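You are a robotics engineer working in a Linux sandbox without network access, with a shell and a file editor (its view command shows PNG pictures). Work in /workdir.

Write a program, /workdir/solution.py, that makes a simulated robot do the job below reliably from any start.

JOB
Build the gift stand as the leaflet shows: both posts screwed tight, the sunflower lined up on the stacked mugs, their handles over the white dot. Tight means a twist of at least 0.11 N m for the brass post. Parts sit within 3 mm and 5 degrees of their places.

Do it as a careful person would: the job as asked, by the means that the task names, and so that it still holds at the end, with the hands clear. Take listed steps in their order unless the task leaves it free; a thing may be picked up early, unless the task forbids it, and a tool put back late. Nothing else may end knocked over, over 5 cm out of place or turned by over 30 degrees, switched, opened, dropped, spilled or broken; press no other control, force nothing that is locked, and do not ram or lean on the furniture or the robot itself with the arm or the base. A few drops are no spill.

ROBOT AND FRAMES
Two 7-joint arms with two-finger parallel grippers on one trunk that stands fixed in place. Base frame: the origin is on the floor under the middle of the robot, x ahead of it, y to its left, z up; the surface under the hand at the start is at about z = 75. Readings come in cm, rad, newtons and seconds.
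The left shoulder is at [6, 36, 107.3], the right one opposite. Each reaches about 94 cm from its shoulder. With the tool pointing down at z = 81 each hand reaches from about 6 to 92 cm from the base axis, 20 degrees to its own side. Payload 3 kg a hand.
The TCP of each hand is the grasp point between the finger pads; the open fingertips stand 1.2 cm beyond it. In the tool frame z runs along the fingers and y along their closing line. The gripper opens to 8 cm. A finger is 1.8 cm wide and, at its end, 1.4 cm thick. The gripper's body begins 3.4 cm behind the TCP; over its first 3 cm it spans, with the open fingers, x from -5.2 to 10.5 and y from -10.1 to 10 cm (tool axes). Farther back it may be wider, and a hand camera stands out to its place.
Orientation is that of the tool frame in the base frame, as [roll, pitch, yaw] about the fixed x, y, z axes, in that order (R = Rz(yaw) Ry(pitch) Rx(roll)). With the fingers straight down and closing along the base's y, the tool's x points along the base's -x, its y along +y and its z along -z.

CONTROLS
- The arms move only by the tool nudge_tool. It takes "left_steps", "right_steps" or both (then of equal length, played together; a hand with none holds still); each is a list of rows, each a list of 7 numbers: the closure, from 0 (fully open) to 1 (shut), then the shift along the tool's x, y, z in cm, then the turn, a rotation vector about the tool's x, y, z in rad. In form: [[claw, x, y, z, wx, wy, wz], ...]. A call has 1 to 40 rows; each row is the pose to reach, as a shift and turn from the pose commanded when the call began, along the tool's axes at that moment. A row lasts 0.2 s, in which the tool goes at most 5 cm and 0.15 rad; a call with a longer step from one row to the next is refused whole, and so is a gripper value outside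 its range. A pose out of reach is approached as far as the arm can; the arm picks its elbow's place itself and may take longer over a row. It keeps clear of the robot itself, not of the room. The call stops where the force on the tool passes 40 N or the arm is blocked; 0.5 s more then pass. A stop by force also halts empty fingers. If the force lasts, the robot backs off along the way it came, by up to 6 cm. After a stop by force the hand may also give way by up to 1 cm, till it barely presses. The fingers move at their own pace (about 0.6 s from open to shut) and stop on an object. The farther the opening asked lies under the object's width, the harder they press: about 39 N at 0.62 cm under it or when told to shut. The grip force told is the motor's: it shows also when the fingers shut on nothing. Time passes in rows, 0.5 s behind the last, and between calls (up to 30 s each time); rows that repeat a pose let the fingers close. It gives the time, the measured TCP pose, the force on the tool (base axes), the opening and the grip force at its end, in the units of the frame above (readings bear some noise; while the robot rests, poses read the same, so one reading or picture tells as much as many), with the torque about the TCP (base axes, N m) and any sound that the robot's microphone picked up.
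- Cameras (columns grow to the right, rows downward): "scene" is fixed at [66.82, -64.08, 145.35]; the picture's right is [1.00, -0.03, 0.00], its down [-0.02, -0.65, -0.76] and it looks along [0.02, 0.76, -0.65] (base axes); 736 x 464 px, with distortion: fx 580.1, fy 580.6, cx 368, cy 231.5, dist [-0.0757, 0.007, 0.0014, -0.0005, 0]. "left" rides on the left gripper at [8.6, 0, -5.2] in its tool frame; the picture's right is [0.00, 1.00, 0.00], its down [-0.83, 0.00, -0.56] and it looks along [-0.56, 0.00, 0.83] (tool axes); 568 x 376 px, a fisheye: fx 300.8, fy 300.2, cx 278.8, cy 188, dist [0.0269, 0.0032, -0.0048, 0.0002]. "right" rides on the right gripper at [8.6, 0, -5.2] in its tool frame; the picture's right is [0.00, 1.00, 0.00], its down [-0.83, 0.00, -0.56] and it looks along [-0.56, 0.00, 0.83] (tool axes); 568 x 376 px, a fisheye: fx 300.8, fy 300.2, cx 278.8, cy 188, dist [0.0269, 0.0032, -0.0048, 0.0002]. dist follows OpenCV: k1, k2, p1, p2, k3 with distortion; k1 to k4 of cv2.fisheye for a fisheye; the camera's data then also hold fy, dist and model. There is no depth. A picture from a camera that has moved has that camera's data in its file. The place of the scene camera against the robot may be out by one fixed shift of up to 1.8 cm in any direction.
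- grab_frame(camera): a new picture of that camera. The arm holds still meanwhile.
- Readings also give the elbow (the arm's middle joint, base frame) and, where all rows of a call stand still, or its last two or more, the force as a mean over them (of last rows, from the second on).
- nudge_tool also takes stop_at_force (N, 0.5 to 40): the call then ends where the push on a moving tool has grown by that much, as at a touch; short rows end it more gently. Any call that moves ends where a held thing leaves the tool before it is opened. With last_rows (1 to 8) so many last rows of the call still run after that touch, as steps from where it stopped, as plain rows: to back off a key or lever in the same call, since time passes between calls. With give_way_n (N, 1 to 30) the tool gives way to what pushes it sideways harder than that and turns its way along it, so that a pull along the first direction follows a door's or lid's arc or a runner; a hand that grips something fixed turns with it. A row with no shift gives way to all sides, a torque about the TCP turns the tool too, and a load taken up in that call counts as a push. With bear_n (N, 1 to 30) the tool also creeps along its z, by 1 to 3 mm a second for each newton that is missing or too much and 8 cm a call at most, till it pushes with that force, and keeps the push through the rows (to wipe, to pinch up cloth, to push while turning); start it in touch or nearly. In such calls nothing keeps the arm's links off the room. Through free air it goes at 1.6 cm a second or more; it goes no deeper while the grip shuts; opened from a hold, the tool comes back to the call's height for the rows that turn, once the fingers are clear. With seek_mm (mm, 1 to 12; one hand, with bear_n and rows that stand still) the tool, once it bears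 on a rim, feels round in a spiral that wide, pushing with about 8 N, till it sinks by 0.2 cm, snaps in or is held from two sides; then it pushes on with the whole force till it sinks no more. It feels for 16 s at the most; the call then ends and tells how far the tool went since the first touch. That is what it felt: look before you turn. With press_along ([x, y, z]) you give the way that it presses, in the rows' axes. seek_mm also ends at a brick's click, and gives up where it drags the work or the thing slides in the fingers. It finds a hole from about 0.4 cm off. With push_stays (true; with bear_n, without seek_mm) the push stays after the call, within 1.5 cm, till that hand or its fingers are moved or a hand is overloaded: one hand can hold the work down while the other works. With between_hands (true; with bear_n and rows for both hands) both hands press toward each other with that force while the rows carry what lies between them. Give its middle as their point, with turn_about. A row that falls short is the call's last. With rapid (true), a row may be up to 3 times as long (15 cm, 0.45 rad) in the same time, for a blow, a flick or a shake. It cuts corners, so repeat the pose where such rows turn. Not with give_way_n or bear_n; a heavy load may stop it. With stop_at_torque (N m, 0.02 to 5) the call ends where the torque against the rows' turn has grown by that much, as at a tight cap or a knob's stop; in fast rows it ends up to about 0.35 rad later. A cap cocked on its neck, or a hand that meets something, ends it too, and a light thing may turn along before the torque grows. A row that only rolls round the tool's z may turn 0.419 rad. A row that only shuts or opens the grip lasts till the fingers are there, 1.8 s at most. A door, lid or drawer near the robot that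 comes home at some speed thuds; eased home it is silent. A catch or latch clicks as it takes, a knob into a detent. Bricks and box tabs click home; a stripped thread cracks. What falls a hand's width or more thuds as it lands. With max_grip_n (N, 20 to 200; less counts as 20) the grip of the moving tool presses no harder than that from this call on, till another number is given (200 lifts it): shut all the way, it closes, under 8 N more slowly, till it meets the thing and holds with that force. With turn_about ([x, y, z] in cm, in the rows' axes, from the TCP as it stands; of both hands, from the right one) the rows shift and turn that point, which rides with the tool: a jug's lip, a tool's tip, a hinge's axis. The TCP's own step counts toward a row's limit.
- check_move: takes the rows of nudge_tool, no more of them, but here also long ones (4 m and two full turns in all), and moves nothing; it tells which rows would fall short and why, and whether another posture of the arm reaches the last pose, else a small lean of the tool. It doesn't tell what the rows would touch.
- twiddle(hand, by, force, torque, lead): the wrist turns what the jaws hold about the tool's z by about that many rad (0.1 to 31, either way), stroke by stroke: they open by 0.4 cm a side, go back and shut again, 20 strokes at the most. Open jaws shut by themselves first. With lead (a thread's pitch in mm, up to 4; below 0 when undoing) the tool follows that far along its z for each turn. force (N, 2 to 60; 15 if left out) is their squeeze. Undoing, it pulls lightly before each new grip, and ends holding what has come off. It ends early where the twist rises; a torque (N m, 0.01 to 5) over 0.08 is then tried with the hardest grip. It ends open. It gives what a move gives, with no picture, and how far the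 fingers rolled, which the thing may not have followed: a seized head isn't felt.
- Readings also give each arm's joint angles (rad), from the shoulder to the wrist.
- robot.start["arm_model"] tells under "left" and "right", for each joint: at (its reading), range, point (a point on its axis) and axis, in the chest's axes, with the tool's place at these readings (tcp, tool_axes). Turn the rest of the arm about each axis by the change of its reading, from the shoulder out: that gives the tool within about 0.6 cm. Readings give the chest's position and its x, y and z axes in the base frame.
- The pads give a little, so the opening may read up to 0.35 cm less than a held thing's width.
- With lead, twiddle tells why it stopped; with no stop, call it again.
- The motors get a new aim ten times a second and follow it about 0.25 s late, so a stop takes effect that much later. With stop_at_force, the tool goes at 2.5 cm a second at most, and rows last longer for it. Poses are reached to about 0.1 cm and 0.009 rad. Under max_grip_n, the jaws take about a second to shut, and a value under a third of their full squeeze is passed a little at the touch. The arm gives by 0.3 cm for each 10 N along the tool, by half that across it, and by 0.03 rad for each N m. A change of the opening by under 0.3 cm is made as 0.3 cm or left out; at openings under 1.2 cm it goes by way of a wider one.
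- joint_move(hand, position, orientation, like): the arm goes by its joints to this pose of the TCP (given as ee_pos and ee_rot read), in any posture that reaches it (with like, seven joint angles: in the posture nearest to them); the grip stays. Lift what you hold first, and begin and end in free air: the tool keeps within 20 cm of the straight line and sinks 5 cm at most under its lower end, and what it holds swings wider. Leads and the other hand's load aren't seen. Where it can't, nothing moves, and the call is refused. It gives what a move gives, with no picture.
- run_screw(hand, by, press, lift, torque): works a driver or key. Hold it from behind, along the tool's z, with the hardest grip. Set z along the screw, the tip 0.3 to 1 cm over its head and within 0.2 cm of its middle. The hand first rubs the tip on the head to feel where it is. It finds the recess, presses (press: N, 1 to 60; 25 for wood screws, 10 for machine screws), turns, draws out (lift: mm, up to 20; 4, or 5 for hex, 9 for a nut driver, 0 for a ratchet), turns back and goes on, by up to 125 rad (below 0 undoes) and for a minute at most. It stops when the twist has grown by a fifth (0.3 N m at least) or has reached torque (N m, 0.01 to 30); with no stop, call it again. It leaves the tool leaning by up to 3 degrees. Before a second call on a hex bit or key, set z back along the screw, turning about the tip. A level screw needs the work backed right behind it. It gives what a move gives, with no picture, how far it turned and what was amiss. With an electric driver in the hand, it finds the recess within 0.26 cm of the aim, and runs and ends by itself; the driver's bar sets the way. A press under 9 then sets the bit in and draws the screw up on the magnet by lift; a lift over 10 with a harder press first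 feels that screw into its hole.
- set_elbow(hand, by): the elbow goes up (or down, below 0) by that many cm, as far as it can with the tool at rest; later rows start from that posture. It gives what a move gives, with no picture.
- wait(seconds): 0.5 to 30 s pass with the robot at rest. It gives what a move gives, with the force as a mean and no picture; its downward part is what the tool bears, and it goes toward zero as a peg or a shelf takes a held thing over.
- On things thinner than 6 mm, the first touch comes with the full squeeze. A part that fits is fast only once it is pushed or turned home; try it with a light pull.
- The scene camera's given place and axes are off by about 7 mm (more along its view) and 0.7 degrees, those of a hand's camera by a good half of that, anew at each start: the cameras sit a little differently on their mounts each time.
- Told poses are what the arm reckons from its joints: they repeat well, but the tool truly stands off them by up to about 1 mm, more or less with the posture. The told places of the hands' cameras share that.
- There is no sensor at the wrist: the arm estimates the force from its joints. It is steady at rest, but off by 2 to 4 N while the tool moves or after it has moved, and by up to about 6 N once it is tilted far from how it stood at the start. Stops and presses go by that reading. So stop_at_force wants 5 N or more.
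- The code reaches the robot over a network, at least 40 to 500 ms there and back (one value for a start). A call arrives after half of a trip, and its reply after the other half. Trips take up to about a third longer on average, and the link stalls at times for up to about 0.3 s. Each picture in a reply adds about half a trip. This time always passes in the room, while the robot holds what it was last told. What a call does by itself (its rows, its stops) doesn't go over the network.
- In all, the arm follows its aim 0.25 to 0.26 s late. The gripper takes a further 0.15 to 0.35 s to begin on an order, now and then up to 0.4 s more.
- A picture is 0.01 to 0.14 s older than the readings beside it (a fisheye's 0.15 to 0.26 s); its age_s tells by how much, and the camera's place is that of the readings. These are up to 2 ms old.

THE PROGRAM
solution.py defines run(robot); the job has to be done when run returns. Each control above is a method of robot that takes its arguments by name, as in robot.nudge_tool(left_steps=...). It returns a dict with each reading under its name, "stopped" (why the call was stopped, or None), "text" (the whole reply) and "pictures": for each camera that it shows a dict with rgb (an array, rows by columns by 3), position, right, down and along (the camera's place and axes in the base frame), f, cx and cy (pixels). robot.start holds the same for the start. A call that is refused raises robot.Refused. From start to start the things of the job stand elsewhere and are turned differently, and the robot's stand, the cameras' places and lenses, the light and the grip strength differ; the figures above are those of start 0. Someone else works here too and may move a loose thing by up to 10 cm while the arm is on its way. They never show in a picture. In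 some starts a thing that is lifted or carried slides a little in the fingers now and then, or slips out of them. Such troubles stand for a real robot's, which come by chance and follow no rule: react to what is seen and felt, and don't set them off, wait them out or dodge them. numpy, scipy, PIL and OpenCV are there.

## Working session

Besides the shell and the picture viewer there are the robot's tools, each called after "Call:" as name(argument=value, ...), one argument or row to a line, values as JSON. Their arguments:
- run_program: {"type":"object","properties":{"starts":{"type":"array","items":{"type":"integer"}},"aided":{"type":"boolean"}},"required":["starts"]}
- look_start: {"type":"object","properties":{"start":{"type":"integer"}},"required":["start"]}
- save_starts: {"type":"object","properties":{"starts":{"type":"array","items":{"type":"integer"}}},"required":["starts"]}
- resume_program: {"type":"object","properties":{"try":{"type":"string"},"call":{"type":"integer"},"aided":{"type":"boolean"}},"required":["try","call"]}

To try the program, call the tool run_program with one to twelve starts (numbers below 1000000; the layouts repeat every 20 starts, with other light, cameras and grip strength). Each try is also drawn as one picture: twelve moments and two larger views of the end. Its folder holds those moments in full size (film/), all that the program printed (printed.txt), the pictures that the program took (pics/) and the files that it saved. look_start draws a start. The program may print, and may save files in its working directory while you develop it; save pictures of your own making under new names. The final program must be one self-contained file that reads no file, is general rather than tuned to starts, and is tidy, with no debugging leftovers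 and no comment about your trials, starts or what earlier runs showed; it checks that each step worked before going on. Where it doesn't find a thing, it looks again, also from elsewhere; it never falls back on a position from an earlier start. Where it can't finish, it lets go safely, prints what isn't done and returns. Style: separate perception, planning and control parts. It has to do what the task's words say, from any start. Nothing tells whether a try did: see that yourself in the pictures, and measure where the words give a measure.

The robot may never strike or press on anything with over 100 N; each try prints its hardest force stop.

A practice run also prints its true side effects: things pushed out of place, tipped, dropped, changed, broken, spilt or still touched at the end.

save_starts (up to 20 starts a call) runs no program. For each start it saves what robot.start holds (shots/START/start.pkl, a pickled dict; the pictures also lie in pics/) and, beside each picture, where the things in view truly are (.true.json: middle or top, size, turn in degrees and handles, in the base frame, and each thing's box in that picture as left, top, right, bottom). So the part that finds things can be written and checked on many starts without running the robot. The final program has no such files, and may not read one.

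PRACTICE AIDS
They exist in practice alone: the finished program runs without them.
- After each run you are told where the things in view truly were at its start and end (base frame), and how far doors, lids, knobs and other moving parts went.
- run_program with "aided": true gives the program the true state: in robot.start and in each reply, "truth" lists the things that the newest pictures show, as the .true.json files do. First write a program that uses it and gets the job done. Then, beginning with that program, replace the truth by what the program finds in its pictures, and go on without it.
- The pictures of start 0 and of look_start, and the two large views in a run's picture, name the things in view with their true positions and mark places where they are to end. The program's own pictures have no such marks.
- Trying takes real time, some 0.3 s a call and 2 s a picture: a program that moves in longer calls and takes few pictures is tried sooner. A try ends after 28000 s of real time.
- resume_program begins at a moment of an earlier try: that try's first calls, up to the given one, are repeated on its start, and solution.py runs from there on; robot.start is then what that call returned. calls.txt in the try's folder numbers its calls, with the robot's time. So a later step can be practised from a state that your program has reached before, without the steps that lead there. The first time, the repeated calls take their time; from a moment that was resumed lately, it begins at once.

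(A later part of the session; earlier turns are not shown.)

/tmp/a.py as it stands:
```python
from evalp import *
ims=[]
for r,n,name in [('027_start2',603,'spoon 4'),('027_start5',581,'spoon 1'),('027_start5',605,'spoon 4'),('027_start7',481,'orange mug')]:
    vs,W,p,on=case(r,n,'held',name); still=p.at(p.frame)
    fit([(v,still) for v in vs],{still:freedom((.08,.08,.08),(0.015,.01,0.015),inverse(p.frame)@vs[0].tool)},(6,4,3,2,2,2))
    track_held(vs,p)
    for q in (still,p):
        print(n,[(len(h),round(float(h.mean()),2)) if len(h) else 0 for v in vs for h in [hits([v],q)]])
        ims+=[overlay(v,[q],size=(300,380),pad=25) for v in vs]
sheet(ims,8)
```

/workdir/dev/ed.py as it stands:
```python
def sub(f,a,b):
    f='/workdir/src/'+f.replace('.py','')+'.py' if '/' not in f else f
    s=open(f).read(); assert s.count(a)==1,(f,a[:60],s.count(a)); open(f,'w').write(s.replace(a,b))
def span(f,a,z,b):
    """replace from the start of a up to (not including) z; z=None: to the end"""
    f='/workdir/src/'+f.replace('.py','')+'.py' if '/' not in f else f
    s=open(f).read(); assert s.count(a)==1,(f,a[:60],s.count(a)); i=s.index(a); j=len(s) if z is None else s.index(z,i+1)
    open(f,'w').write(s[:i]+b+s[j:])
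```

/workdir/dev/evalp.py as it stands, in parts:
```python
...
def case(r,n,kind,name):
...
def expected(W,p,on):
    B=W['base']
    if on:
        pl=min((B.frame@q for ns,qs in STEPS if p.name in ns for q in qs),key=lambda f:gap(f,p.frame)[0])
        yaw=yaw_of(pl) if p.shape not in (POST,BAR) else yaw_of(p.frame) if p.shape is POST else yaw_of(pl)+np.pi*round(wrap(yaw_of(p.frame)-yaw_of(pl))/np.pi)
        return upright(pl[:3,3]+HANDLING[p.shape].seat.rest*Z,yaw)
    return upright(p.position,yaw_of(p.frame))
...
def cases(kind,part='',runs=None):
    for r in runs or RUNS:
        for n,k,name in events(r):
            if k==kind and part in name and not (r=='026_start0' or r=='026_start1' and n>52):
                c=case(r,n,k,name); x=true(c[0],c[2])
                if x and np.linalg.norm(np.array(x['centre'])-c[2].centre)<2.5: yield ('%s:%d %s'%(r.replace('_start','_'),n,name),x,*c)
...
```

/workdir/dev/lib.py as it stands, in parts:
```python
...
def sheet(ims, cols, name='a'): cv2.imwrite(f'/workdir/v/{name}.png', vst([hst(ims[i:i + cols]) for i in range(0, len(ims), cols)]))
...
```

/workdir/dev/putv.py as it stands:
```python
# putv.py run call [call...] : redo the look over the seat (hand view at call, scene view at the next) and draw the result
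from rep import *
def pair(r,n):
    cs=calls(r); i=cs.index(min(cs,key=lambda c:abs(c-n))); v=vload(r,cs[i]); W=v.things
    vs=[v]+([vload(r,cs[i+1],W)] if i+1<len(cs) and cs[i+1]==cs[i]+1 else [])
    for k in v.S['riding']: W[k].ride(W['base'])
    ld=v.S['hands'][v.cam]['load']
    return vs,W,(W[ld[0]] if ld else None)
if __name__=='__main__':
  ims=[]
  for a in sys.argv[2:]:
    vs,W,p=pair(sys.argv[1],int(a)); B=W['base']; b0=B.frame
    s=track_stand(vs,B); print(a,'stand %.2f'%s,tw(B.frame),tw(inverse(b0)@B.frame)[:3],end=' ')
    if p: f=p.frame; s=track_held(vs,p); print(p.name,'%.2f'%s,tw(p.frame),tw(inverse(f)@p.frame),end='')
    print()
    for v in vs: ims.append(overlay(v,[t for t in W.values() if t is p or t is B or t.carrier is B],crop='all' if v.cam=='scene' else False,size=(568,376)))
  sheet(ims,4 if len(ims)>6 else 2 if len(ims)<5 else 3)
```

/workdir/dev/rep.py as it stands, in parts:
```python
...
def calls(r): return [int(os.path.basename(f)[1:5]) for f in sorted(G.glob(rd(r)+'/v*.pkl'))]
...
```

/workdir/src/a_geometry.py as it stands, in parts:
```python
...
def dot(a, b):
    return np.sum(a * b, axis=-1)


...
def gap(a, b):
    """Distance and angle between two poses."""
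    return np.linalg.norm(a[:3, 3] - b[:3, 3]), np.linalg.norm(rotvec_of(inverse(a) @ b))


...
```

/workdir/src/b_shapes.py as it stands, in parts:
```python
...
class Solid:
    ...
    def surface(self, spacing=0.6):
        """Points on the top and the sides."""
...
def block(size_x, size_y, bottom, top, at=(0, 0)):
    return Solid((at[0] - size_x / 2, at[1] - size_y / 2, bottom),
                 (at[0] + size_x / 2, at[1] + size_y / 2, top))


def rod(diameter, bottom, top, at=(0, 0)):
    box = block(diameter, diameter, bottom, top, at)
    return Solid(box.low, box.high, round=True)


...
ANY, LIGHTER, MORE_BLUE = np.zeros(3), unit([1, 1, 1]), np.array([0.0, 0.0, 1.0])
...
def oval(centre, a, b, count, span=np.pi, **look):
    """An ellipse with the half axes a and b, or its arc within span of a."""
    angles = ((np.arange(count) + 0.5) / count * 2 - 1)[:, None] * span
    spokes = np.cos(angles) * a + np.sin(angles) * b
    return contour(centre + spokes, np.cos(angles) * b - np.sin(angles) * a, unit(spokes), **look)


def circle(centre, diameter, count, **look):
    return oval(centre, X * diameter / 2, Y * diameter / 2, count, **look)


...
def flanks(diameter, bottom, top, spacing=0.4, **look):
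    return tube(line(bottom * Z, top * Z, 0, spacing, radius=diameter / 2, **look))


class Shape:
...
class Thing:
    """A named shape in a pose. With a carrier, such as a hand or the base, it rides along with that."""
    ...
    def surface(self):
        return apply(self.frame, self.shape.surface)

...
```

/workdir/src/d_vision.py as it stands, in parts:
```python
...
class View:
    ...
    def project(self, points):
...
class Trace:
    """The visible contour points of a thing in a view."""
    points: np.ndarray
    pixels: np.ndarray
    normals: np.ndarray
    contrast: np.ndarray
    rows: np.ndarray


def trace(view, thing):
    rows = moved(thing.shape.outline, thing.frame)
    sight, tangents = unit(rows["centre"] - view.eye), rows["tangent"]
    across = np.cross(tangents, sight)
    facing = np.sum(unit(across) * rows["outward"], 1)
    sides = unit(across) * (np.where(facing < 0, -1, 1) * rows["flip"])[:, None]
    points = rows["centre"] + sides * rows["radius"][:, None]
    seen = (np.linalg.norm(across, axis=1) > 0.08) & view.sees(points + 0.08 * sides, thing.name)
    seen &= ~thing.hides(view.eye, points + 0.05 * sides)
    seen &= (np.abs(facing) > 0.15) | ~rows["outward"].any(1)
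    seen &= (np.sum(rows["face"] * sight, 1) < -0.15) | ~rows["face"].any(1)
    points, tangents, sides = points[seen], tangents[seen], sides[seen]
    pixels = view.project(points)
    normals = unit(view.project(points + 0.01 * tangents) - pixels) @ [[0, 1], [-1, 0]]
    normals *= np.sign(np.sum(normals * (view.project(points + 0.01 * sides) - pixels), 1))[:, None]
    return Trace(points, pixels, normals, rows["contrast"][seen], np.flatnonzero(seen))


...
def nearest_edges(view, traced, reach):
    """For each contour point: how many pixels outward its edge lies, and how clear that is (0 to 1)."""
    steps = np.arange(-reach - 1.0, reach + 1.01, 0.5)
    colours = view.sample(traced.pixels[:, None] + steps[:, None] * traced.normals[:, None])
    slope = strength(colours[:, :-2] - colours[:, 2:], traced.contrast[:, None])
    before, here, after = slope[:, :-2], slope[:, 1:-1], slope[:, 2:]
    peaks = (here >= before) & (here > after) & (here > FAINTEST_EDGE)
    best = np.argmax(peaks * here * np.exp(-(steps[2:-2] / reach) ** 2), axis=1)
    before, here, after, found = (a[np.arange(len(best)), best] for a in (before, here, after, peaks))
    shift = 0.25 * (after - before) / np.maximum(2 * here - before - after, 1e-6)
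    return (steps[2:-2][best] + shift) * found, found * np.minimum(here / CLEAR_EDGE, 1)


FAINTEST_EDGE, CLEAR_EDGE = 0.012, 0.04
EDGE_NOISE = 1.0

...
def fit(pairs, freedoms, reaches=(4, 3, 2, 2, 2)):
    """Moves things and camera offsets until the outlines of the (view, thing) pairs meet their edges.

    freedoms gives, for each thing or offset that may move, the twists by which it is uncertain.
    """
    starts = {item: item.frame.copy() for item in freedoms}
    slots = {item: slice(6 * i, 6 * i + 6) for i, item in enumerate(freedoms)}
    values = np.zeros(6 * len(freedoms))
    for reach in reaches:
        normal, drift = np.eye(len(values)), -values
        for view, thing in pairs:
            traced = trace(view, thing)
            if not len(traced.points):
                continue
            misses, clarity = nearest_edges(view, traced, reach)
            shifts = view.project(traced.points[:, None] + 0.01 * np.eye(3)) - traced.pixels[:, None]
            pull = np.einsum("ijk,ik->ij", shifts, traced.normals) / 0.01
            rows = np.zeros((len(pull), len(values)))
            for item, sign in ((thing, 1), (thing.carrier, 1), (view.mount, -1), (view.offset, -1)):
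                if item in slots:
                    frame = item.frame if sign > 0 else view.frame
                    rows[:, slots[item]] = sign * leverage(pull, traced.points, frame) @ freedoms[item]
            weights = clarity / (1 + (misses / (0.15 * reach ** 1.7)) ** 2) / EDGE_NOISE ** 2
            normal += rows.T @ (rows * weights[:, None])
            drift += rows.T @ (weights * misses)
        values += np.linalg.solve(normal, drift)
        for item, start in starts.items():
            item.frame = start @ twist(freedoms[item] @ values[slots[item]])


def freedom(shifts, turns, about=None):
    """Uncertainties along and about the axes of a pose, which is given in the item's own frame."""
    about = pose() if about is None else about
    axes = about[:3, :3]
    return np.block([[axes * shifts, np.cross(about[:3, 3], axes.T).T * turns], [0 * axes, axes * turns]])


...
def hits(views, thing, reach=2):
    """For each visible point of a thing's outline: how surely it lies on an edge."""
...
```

View /workdir/v/a.png

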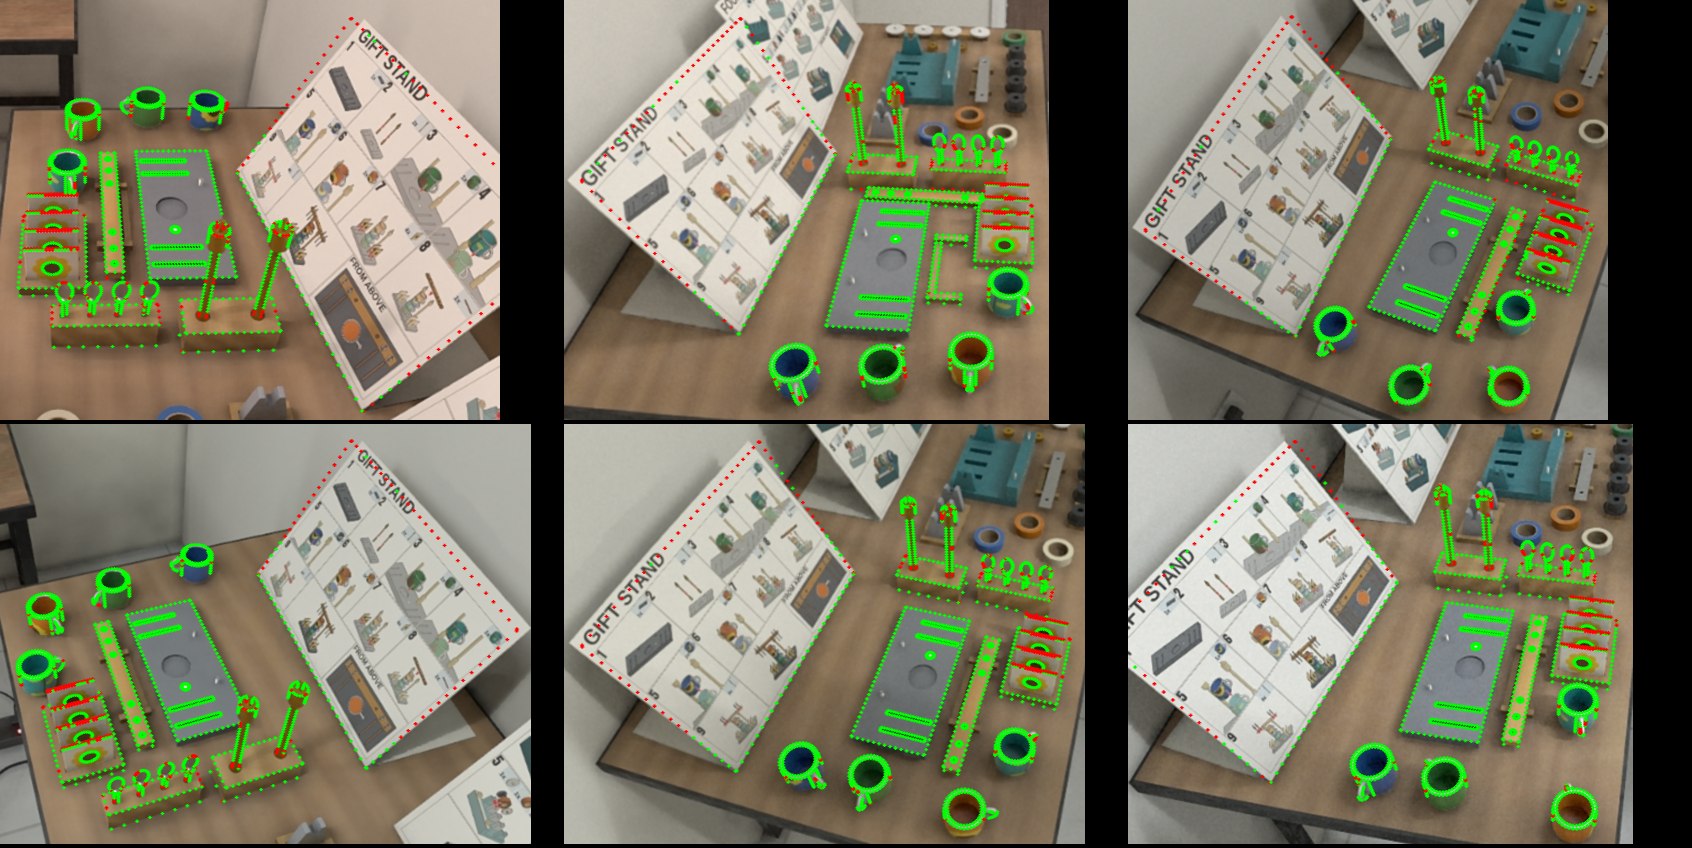

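```bash
cd /workdir && ./py /tmp/a.py
```

```text
603 [(50, 0.54), (14, 0.86)]
603 [(50, 0.65), (14, 0.93)]
581 [(48, 0.59), (15, 0.62)]
581 [(52, 0.68), (16, 0.79)]
605 [(48, 0.27), (19, 0.53)]
605 [(54, 0.62), (20, 0.95)]
481 [(76, 0.39), (8, 0.38)]
481 [(59, 0.43), (23, 0.72)]
```

View /workdir/v/a.png

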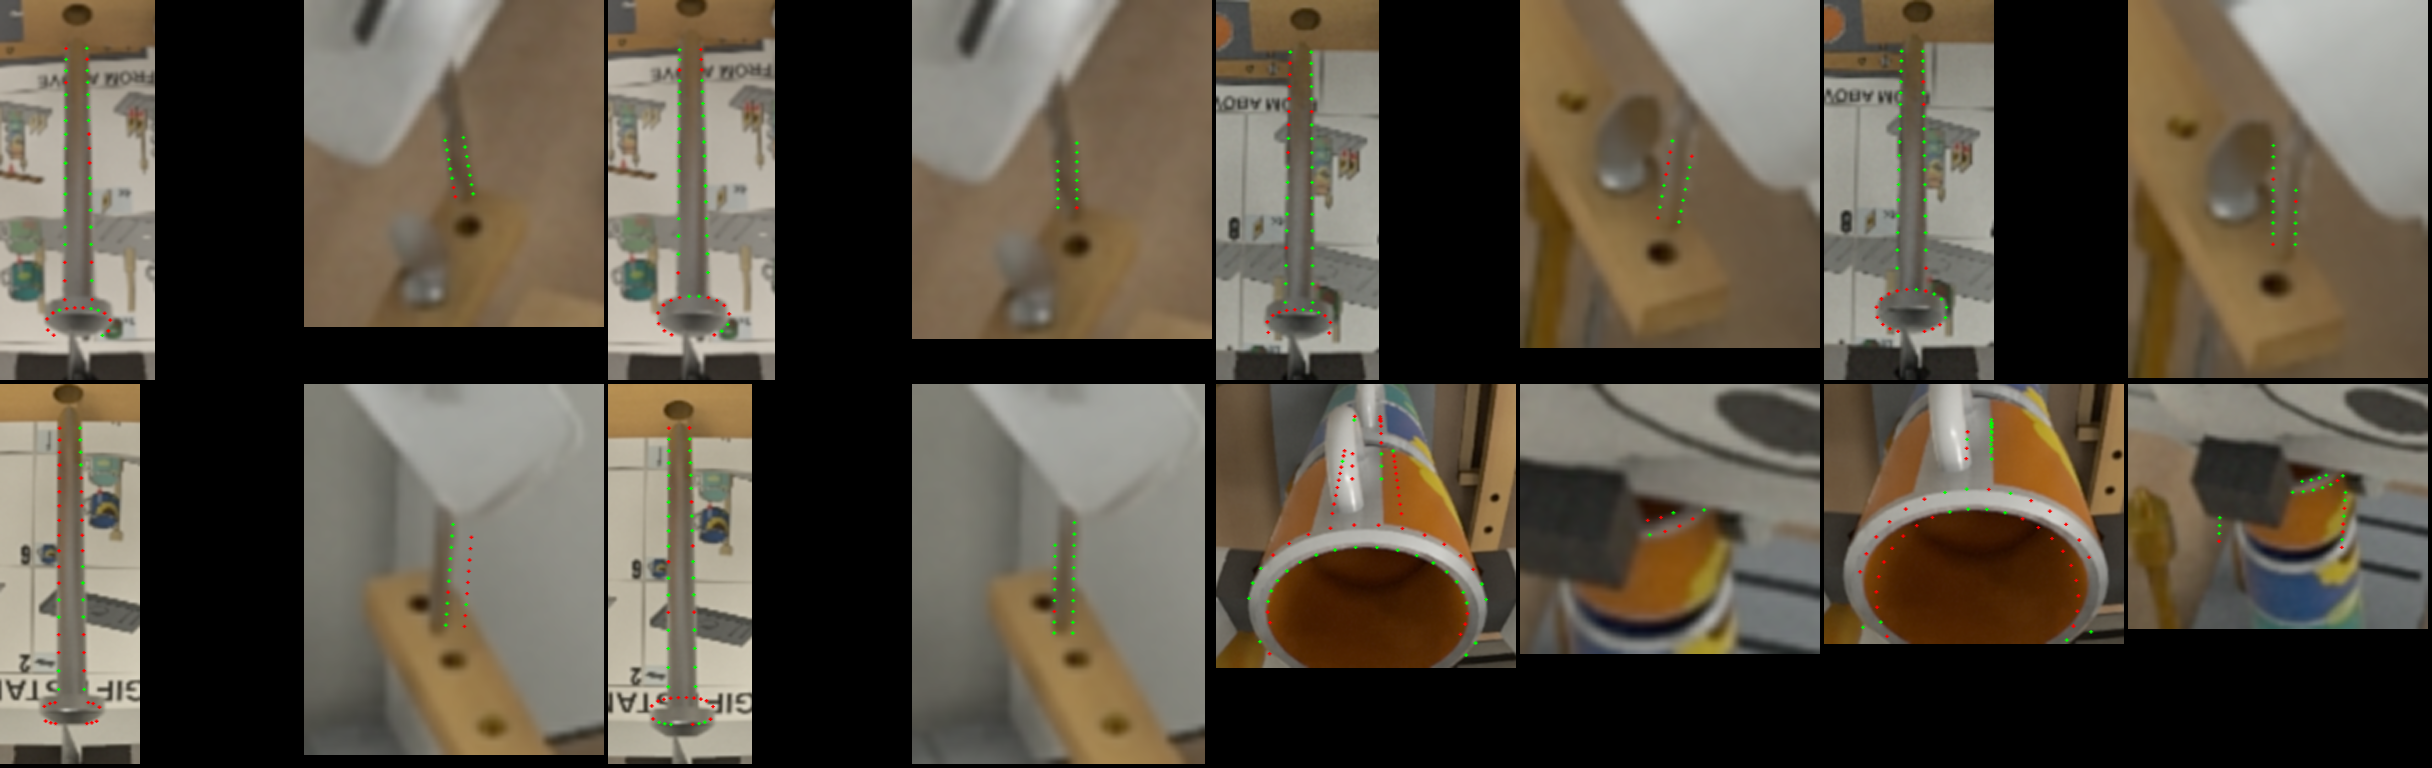

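```bash
cd /workdir && grep -B8 "held spoon 4 0.71" runs/027_start5/log.txt | cut -c1-200 | grep "resting\|c1.00"; cat > /tmp/a.py <<'E'
from evalp import *
ims=[]
for r,n,name,k in [('027_start0',568,'spoon 1','resting'),('027_start5',596,'spoon 4','resting'),('027_start0',577,'spoon 1','held'),('027_start0',622,'spoon 3','held'),('027_start0',584,'spoon 1','released'),('027_start0',606,'spoon 4','released')]:
    cs=calls(r); n=min(cs,key=lambda c:abs(c-n))
    vs,W,p,on=case(r,n,k,name); v=vs[0]
    px=v.project(p.surface()); lo=np.clip(px.min(0)-25,0,None).astype(int); hi=(px.max(0)+25).astype(int)
    im=bgr(np.float32(v.picture['rgb'][lo[1]:hi[1],lo[0]:hi[0]])/255); s=700/im.shape[0]; ims.append(cv2.resize(im,None,fx=s,fy=s,interpolation=cv2.INTER_CUBIC))
sheet(ims,6)
E
./py /tmp/a.py
```

```text
#596 1290s resting spoon 4 0.64 [ 75.12 -16.87  75.33   1.56   1.47   1.39] moved [ 0.46 -0.    0.01  0.16 -0.11 -0.08] TRUE [74.8, -17.0, 80.6] yaw -90.0 tilt 2 z [75.4, 85.8]
#599 1295s     l 1 c1.00  [75.0, -17.13, 84.82] F [0.5, -1.0, 0.9] T [0.07, -0.17, 0.05] w 0.34 
#600 1298s     l 12 c1.00 {'stop_at_force': 15.0} [74.99, -17.15, 90.29] F [-0.2, -0.9, 0.7] T [0.03, -0.17, 0.09] w 0.34 
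#602 1304s     l 19 c1.00  [85.23, 11.54, 107.75] F [0.2, -1.5, 2.0] T [0.01, 0.06, 0.19] w 0.34 
```

View /workdir/v/a.png

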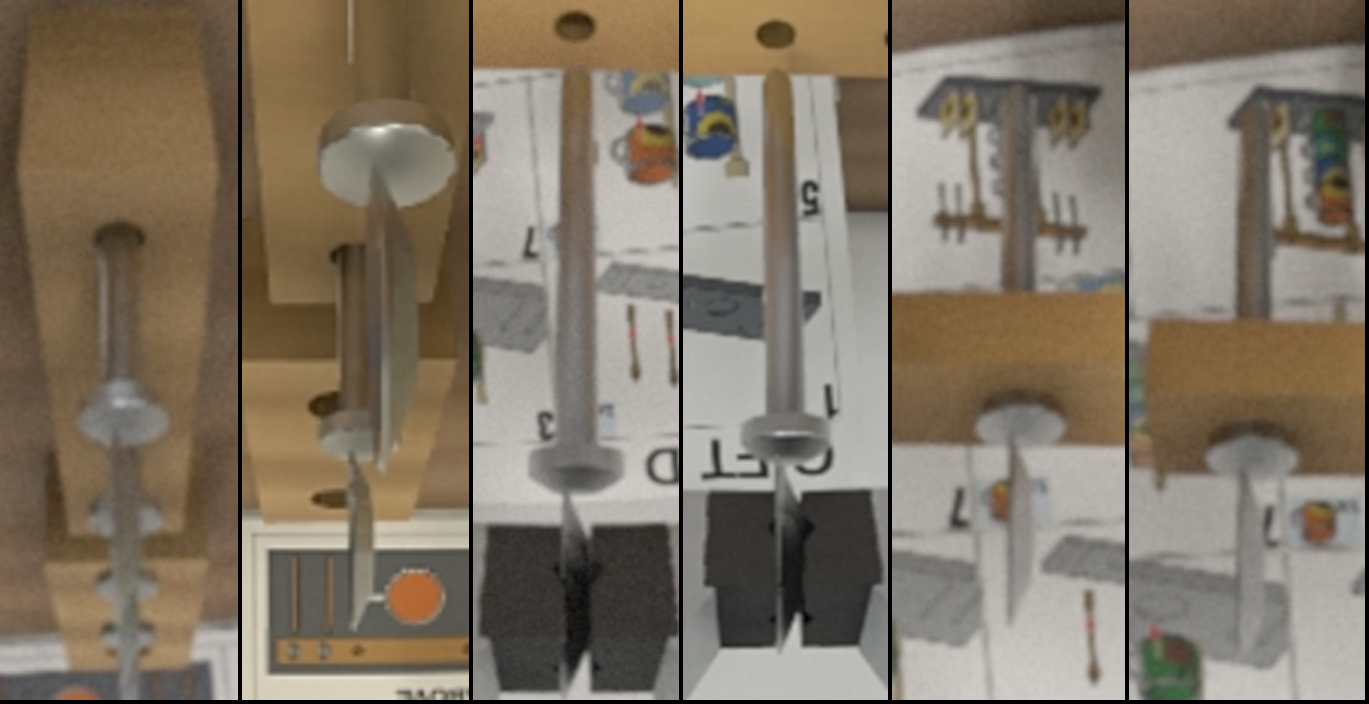

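```bash
cd /workdir && sed -n 1,94p src/b_shapes.py | grep -v '^$' | sed -n 4,80p && ./py - <<'E'
from ed import *
sub('d_vision','''    """The visible contour points of a thing in a view."""''','''    """The visible contour points of a thing in a view. The normals are a pixel long, or longer at close range."""''')
sub('d_vision','''    return Trace(points, pixels, normals,''','''    normals *= np.maximum(1, SHAPE_ERROR * view.lens[1] / np.linalg.norm(points - view.eye, axis=1))[:, None]
    return Trace(points, pixels, normals,''')
sub('d_vision','''"""For each contour point: how many pixels outward''','''"""For each contour point: how many normals outward''')
sub('d_vision','''traced.normals) / 0.01''','''traced.normals / dot(traced.normals, traced.normals)) / 0.01''')
sub('d_vision','''EDGE_NOISE = 1.0''','''EDGE_NOISE, SHAPE_ERROR = 1.0, 0.055''')
E
sed -n 22,30p src/a_geometry.py; grep -n "LIGHTER =\|MORE_BLUE" src/b_shapes.py
```

```text
@dataclass
class Solid:
    """A box between two corners, or the cylinder along z that fits into that box."""
    low: tuple
    high: tuple
    round: bool = False
    def __post_init__(self):
        self.centre = (np.array(self.high) + self.low) / 2
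        self.half = np.abs(np.array(self.high) - self.low) / 2
    def corners(self):
        angles = np.arange(16) * np.pi / 8
        around = np.c_[np.cos(angles), np.sin(angles)] if self.round else itertools.product((-1, 1), repeat=2)
        return self.centre + self.half * [(*xy, z) for xy in around for z in (-1, 1)]
    def surface(self, spacing=0.6):
        """Points on the top and the sides."""
        ticks = [np.linspace(-h, h, int(2 * h / spacing) + 2) for h in self.half]
        points = np.stack(np.meshgrid(*ticks, indexing="ij"), -1).reshape(-1, 3)
        extent = np.abs(points[:, :2] / self.half[:2]).max(1)
        if self.round:
            points[:, :2] = unit(points[:, :2]) * (extent * self.half[0])[:, None]
        return points[(extent > 0.999) | (points[:, 2] > 0.999 * self.half[2])] + self.centre
    def hides(self, eye, points, slack):
        """Whether the solid lies on the sight line to each point, more than slack before it."""
        start, rays = eye - self.centre, points - eye
        rays = np.where(np.abs(rays) < 1e-9, 1e-9, rays)
        ends = np.sort([(-self.half - start) / rays, (self.half - start) / rays], axis=0)
        enter, leave = ends[0].max(1), ends[1].min(1)
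        if self.round:
            square = (rays[:, :2] ** 2).sum(1)
            middle = -rays[:, :2] @ start[:2] / square
            chord = middle ** 2 - (start[:2] @ start[:2] - self.half[0] ** 2) / square
            reach = np.sign(chord) * np.sqrt(np.abs(chord))
            enter, leave = np.maximum(enter, middle - reach), np.minimum(leave, middle + reach)
        length = np.linalg.norm(rays, axis=1)
        return (enter < leave) & (enter * length > 1.5) & (enter * length < length - slack)
def block(size_x, size_y, bottom, top, at=(0, 0)):
    return Solid((at[0] - size_x / 2, at[1] - size_y / 2, bottom),
                 (at[0] + size_x / 2, at[1] + size_y / 2, top))
def rod(diameter, bottom, top, at=(0, 0)):
    box = block(diameter, diameter, bottom, top, at)
    return Solid(box.low, box.high, round=True)
# An outline is a table with a row for each point of a contour. The contour runs along the tangent,
# at the radius from the centre, on the side that outward names (on the other one if flip is -1).
# The colour grows by about contrast from outside to inside; zero stands for any change.
# A row with a face shows only from the side to which that face points.
OUTLINE = np.dtype([("centre", float, 3), ("tangent", float, 3), ("outward", float, 3),
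                    ("contrast", float, 3), ("face", float, 3), ("radius", float), ("flip", float)])
ANY, LIGHTER, MORE_BLUE = np.zeros(3), unit([1, 1, 1]), np.array([0.0, 0.0, 1.0])
def contour(centre, tangent, outward, contrast=ANY, face=0, radius=0.0):
    rows = np.zeros(len(centre), OUTLINE)
    for name, value in zip(OUTLINE.names, (centre, unit(tangent), outward, contrast, face, radius, 1)):
        rows[name] = value
    return rows
def along(start, end, spacing):
    start, end = np.array(start, float), np.array(end, float)
    length = np.linalg.norm(end - start)
    steps = np.linspace(0.15, length - 0.15, max(2, round(length / spacing)))
    return start + steps[:, None] * unit(end - start)
def line(start, end, outward, spacing=0.4, **look):
    return contour(along(start, end, spacing), np.subtract(end, start), outward, **look)
def sides_of(a, b):
    return (a, b), (-a, b), (b, a), (-b, a)
def rectangle(centre, a, b, spacing=0.4, **look):
    """The edges of the rectangle that reaches by the vectors a and b from its centre."""
    return np.concatenate([line(centre + out - run, centre + out + run, unit(out), spacing, **look)
                           for out, run in sides_of(a, b)])
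def unit(v):
    v = np.asarray(v, float)
    return v / np.maximum(np.linalg.norm(v, axis=-1, keepdims=True), 1e-12)


def dot(a, b):
    return np.sum(a * b, axis=-1)


64:ANY, LIGHTER, MORE_BLUE = np.zeros(3), unit([1, 1, 1]), np.array([0.0, 0.0, 1.0])
```

```bash
cd /workdir && ./py - <<'E'
from ed import *
sub('d_vision','''            pull = np.einsum("ijk,ik->ij", shifts, traced.normals / dot(traced.normals, traced.normals)) / 0.01''','''            pull = dot(shifts, traced.normals[:, None]) / (0.01 * dot(traced.normals, traced.normals))[:, None]''')
E
cat > /tmp/a.py <<'E'
from evalp import *
C=[]
for k in ('held','released'):
    for tag,x,vs,W,p,on in cases(k,'spoon'):
        if abs(x['yaw']+90)>3 or x['tilt']>1 or '5:605' in tag or '5:610' in tag: continue
        f=expected(W,p,on) if k=='released' else p.frame
        C.append((k,vs[:1],f))
print(len(C))
def spoon(d=1.15,z0=7.2,z1=7.5,h=.5,bw=.86,bh=1.5,bz=8.9,br=.1,by=0,con=0):
    c=[ANY,MORE_BLUE][con]
    return Shape([rod(h,0,z0),rod(d,z0,z1),block(1.7,0.3,7.7,9.6),block(1.1,.2,9.6,10.4)],flanks(h,.3,z0-.1),oval(.25*Z,-.01*Z,.01*X,6,1.3,radius=.24),
        circle((0,0,z1),d,20,contrast=c),circle((0,0,z0),d,20,contrast=c),oval((0,by,bz),bh*Z,bw*X,24,2.6,radius=br))
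def score(**kw):
    S=spoon(**kw); tot={}
    for k,vs,f in C:
        p=Thing('spoon x',S,f); W=vs[0].things; keep={n:W.pop(n) for n in list(W) if 'spoon ' in n and gap(W[n].frame,f)[0]<1}
        fit([(vs[0],p)],{p:freedom(.08,.01)},(4,3,2,2)); h=hits(vs,p); tot.setdefault(k,[]).append((h.sum()-.5*len(h),h.mean()))
    return np.array([np.mean(t,0) for t in tot.values()]).ravel()
for key,vals in dict(d=(1.0,1.1,1.15,1.2,1.3),z0=(7.1,7.2,7.3),z1=(7.35,7.4,7.5,7.6),h=(.44,.47,.5,.53),con=(0,1),br=(.03,.1,.15),by=(-.1,0,.1)).items():
    print(key,*['%s:%s'%(v,score(**{key:v})) for v in vals])
E
./py /tmp/a.py
```

```text
20
d 1.0:[9.57 0.65 5.59 0.61] 1.1:[9.21 0.64 7.01 0.63] 1.15:[11.87  0.68  7.94  0.65] 1.2:[13.83  0.72 13.59  0.75] 1.3:[17.24  0.77 14.97  0.77]
z0 7.1:[10.09  0.66  3.71  0.58] 7.2:[11.87  0.68  7.94  0.65] 7.3:[2.21 0.53 3.79 0.57]
z1 7.35:[3.37 0.55 3.9  0.58] 7.4:[3.92 0.56 3.94 0.58] 7.5:[11.87  0.68  7.94  0.65] 7.6:[11.07  0.67  6.37  0.63]
h 0.44:[0.12 0.5  3.66 0.57] 0.47:[2.52 0.54 5.82 0.61] 0.5:[11.87  0.68  7.94  0.65] 0.53:[18.84  0.79  9.99  0.68]
con 0:[11.87  0.68  7.94  0.65] 1:[-4.14  0.44 -1.31  0.48]
br 0.03:[11.66  0.68  8.53  0.66] 0.1:[11.87  0.68  7.94  0.65] 0.15:[12.1   0.69  8.02  0.65]
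by -0.1:[11.67  0.68  8.09  0.65] 0:[11.87  0.68  7.94  0.65] 0.1:[11.96  0.69  8.19  0.65]
```

```bash
cd /workdir && sed -i 's/d=1.15,z0=7.2,z1=7.5,h=.5,/d=1.28,z0=7.2,z1=7.5,h=.55,/; s/^for key,vals in dict.*/for key,vals in dict(d=(1.22,1.26,1.3,1.35,1.4),z0=(7.15,7.2,7.25),z1=(7.45,7.5,7.55,7.6),h=(.53,.55,.57,.6,.63)).items():/' /tmp/a.py && ./py /tmp/a.py
```

```text
20
d 1.22:[23.    0.86 18.13  0.83] 1.26:[23.92  0.87 18.43  0.84] 1.3:[24.65  0.88 18.68  0.84] 1.35:[23.5   0.87 17.07  0.81] 1.4:[20.79  0.83  9.    0.67]
z0 7.15:[23.9   0.87 15.31  0.81] 7.2:[24.1   0.88 18.58  0.84] 7.25:[22.64  0.85 18.14  0.83]
z1 7.45:[20.75  0.82 16.64  0.81] 7.5:[24.1   0.88 18.58  0.84] 7.55:[24.64  0.89 16.15  0.8 ] 7.6:[20.    0.81 12.82  0.77]
h 0.53:[23.6   0.87 18.17  0.83] 0.55:[24.1   0.88 18.58  0.84] 0.57:[24.83  0.89 18.66  0.84] 0.6:[24.44  0.88 19.49  0.86] 0.63:[22.39  0.85 19.25  0.85]
```

```bash
cd /workdir && sed -n 1,61p src/f_arm.py; sed -n 96,106p src/a_geometry.py; cat dev/fake.py
```

```text
# ======================================================================================
# Planning: what the arms reach, and ways that keep clear of things
# ======================================================================================

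UPPER_ARM, FOREARM, FOREARM_SKEW = 32.66, 39.28, 12.1 * DEG
FLANGE_BACK, WRIST_OFFSET, LINK_RADIUS = 20.7, 8.8, 6.0
ROLL_MIDDLE, ROLL_RANGE, SWIVEL_RANGE = 45 * DEG, 164 * DEG, 150 * DEG
TRAVEL_MARGINS, MARGIN_SLOPES = np.array([1.5, 6.0]), np.array([0.1, 0.4])


@dataclass
class Posture:
    """An arm's posture with the elbow up. Its ease is 1 well within the arm's limits and 0 at one."""
    flange: np.ndarray
    wrist: np.ndarray
    elbow: np.ndarray
    roll: np.ndarray
    ease: np.ndarray


@dataclass(frozen=True)
class Arm:
    """Rolls count about the tool's z, toward the side on which the last joint has more travel."""
    side: str
    sign: int

    @property
    def shoulder(self):
        return np.array([6, 36 * self.sign, 107.3])

    def posture(self, tools):
        fingers = tools[..., :3, 2]
        flange = tools[..., :3, 3] - FLANGE_BACK * fingers
        forearm = unit(flange - self.shoulder) - 0.2 * Z
        for _ in range(4):
            outward = unit(forearm - dot(forearm, fingers)[..., None] * fingers)
            wrist = flange - WRIST_OFFSET * outward
            stretch, ahead = np.linalg.norm(wrist - self.shoulder, axis=-1), unit(wrist - self.shoulder)
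            up = unit(Z - ahead[..., 2:] * ahead)
            cosine = (stretch ** 2 + FOREARM ** 2 - UPPER_ARM ** 2) / (2 * stretch * FOREARM)
            rise = np.arccos(np.minimum(cosine, 1))[..., None]
            forearm = ahead * np.cos(rise + FOREARM_SKEW) - up * np.sin(rise + FOREARM_SKEW)
        elbow = wrist - FOREARM * (ahead * np.cos(rise) - up * np.sin(rise))
        roll = np.arctan2(dot(outward, tools[..., :3, 1]), -dot(outward, tools[..., :3, 0]))
        roll = wrap(self.sign * roll - ROLL_MIDDLE)
        bend = np.arccos(np.clip(dot(forearm, fingers), -1, 1))
        swivel = np.arccos(np.clip(dot(unit(np.cross(forearm, fingers)), np.cross(up, ahead)), -1, 1))
        ease = np.minimum.reduce([(UPPER_ARM + FOREARM - stretch) / 2.5, (ROLL_RANGE - np.abs(roll)) / 0.4,
                                  (bend - 0.1) / 0.45, (SWIVEL_RANGE - swivel) / 0.4, np.ones_like(bend)])
        return Posture(flange, wrist, elbow, roll + ROLL_MIDDLE, ease)

    def parts(self, tool, opening):
        """The hand and the links behind it, as things."""
        posture = self.posture(tool)
        links = [(posture.flange, posture.wrist), (posture.wrist, posture.elbow)]
        return [Thing("arm", hand_shape(round(opening, 1)), tool),
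                *(Thing("arm", shape, pose(start, rot(swing(Z, end - start))))
                  for shape, (start, end) in zip(LINKS, links))]

def best_first(scored):
    return sorted(scored, key=lambda entry: -entry[0])


def heading(azimuth):
    return np.array([np.cos(azimuth), np.sin(azimuth), 0.0])


def tool_axes(azimuth, pitch, camera_up=True):
    """Fingers closing level and pitched from straight down toward the azimuth."""
    return rot(Z * azimuth) @ rot(-Y * pitch) @ TOOL_DOWN @ rot(Z * np.pi * camera_up)
# fake.py layouts... : job logic + planning against an ideal robot
from dry import *
import types
G=globals(); import lib
class Fake:
    class Refused(Exception): pass
    def __init__(s):
        s.p={a.side:parking(a,pose((50,30*a.sign,108),rot(Z*0)@TOOL_DOWN)) for a in ARMS}; s.w={'left':8.,'right':8.}; s.t=0; s.start=s.reply(); s.low=9
    def reply(s):
        r={'stopped':None,'text':''}
        for k,p in s.p.items(): r.update({k+'_ee_pos':p[:3,3],k+'_ee_rot':Rotation.from_matrix(p[:3,:3]).as_euler('xyz'),k+'_force':[0,0,0],k+'_wrist_torque':[0,0,.3*(s.w[k]<2.5)],k+'_grip_width':s.w[k]})
        return r
    def nudge_tool(s,**kw):
        k='left' if 'left_steps' in kw else 'right'; rows=np.array(kw[k+'_steps']); assert len(rows)<=40
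        d=np.diff(np.vstack([np.zeros(7),rows]),axis=0); assert np.linalg.norm(d[:,1:4],axis=1).max()<=5 and np.linalg.norm(d[:,4:],axis=1).max()<=.15,(np.linalg.norm(d[:,4:],axis=1).max())
        s.p[k]=s.p[k]@pose(rows[-1,1:4],rot(rows[-1,4:])); s.t+=.2*len(rows)+1
        s.w[k]=8*(1-rows[-1,0]) if rows[-1,0]<1 else (s.job.tried[-1][1].width-.1 if s.job.tried else 0)
        return s.reply()
    def wait(s,seconds): s.t+=seconds+.4; return s.reply()
    def check_move(s,**kw): s.t+=.4; return s.reply()
def trial(st,W=None):
    R=Fake(); job=R.job=Job(R); job.things.update(W or world(st)); out=[]; t0=time.time()
    job.things['leaflet']=Thing('leaflet',LEAFLET,pose((99,job.base.position[1],75),rot(Y*LEAFLET_LEAN)))
    job.area=job.room().area(); job.look=lambda hand=None: hand and hand.rest()
    def rel(v,p,e): p.frame=e; return 1
    lib.track_stand=lib.track_resting=lib.track_held=lambda *a:1; lib.track_released=rel
    carry,screw,draw=job.carry,job.screw,job.draw_out
    def c(p,w,seat):
        if seat is TABLE_SEAT or w.score<1.6 or '-v' in sys.argv: out.append('%s%s[%s > %s]'%(p.name,' STAGE@%s'%tw(w.put.frame)[[0,1,5]].round() if seat is TABLE_SEAT else '',desc(w.pick),desc(w.put)))
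        carry(p,w,seat)
    def d(b):
        p=b.position.copy(); r=draw(b); out.append('DRAG %s %s'%(r,(b.position-p).round(1))); return r
    job.carry,job.draw_out=c,d
    job.recover=lambda m: out.append('MISHAP '+str(m))
    try: job.build(); job.finish()
    except Mishap as m: out.append('FAIL '+str(m))
    print(st,'cpu',round(time.time()-t0),'sim',round(R.t),'; '.join(out).replace(' mug',''),flush=True)
if __name__=='__main__':
    for st in sys.argv[1:]:
        if st[0]!='-': trial(int(st))
```

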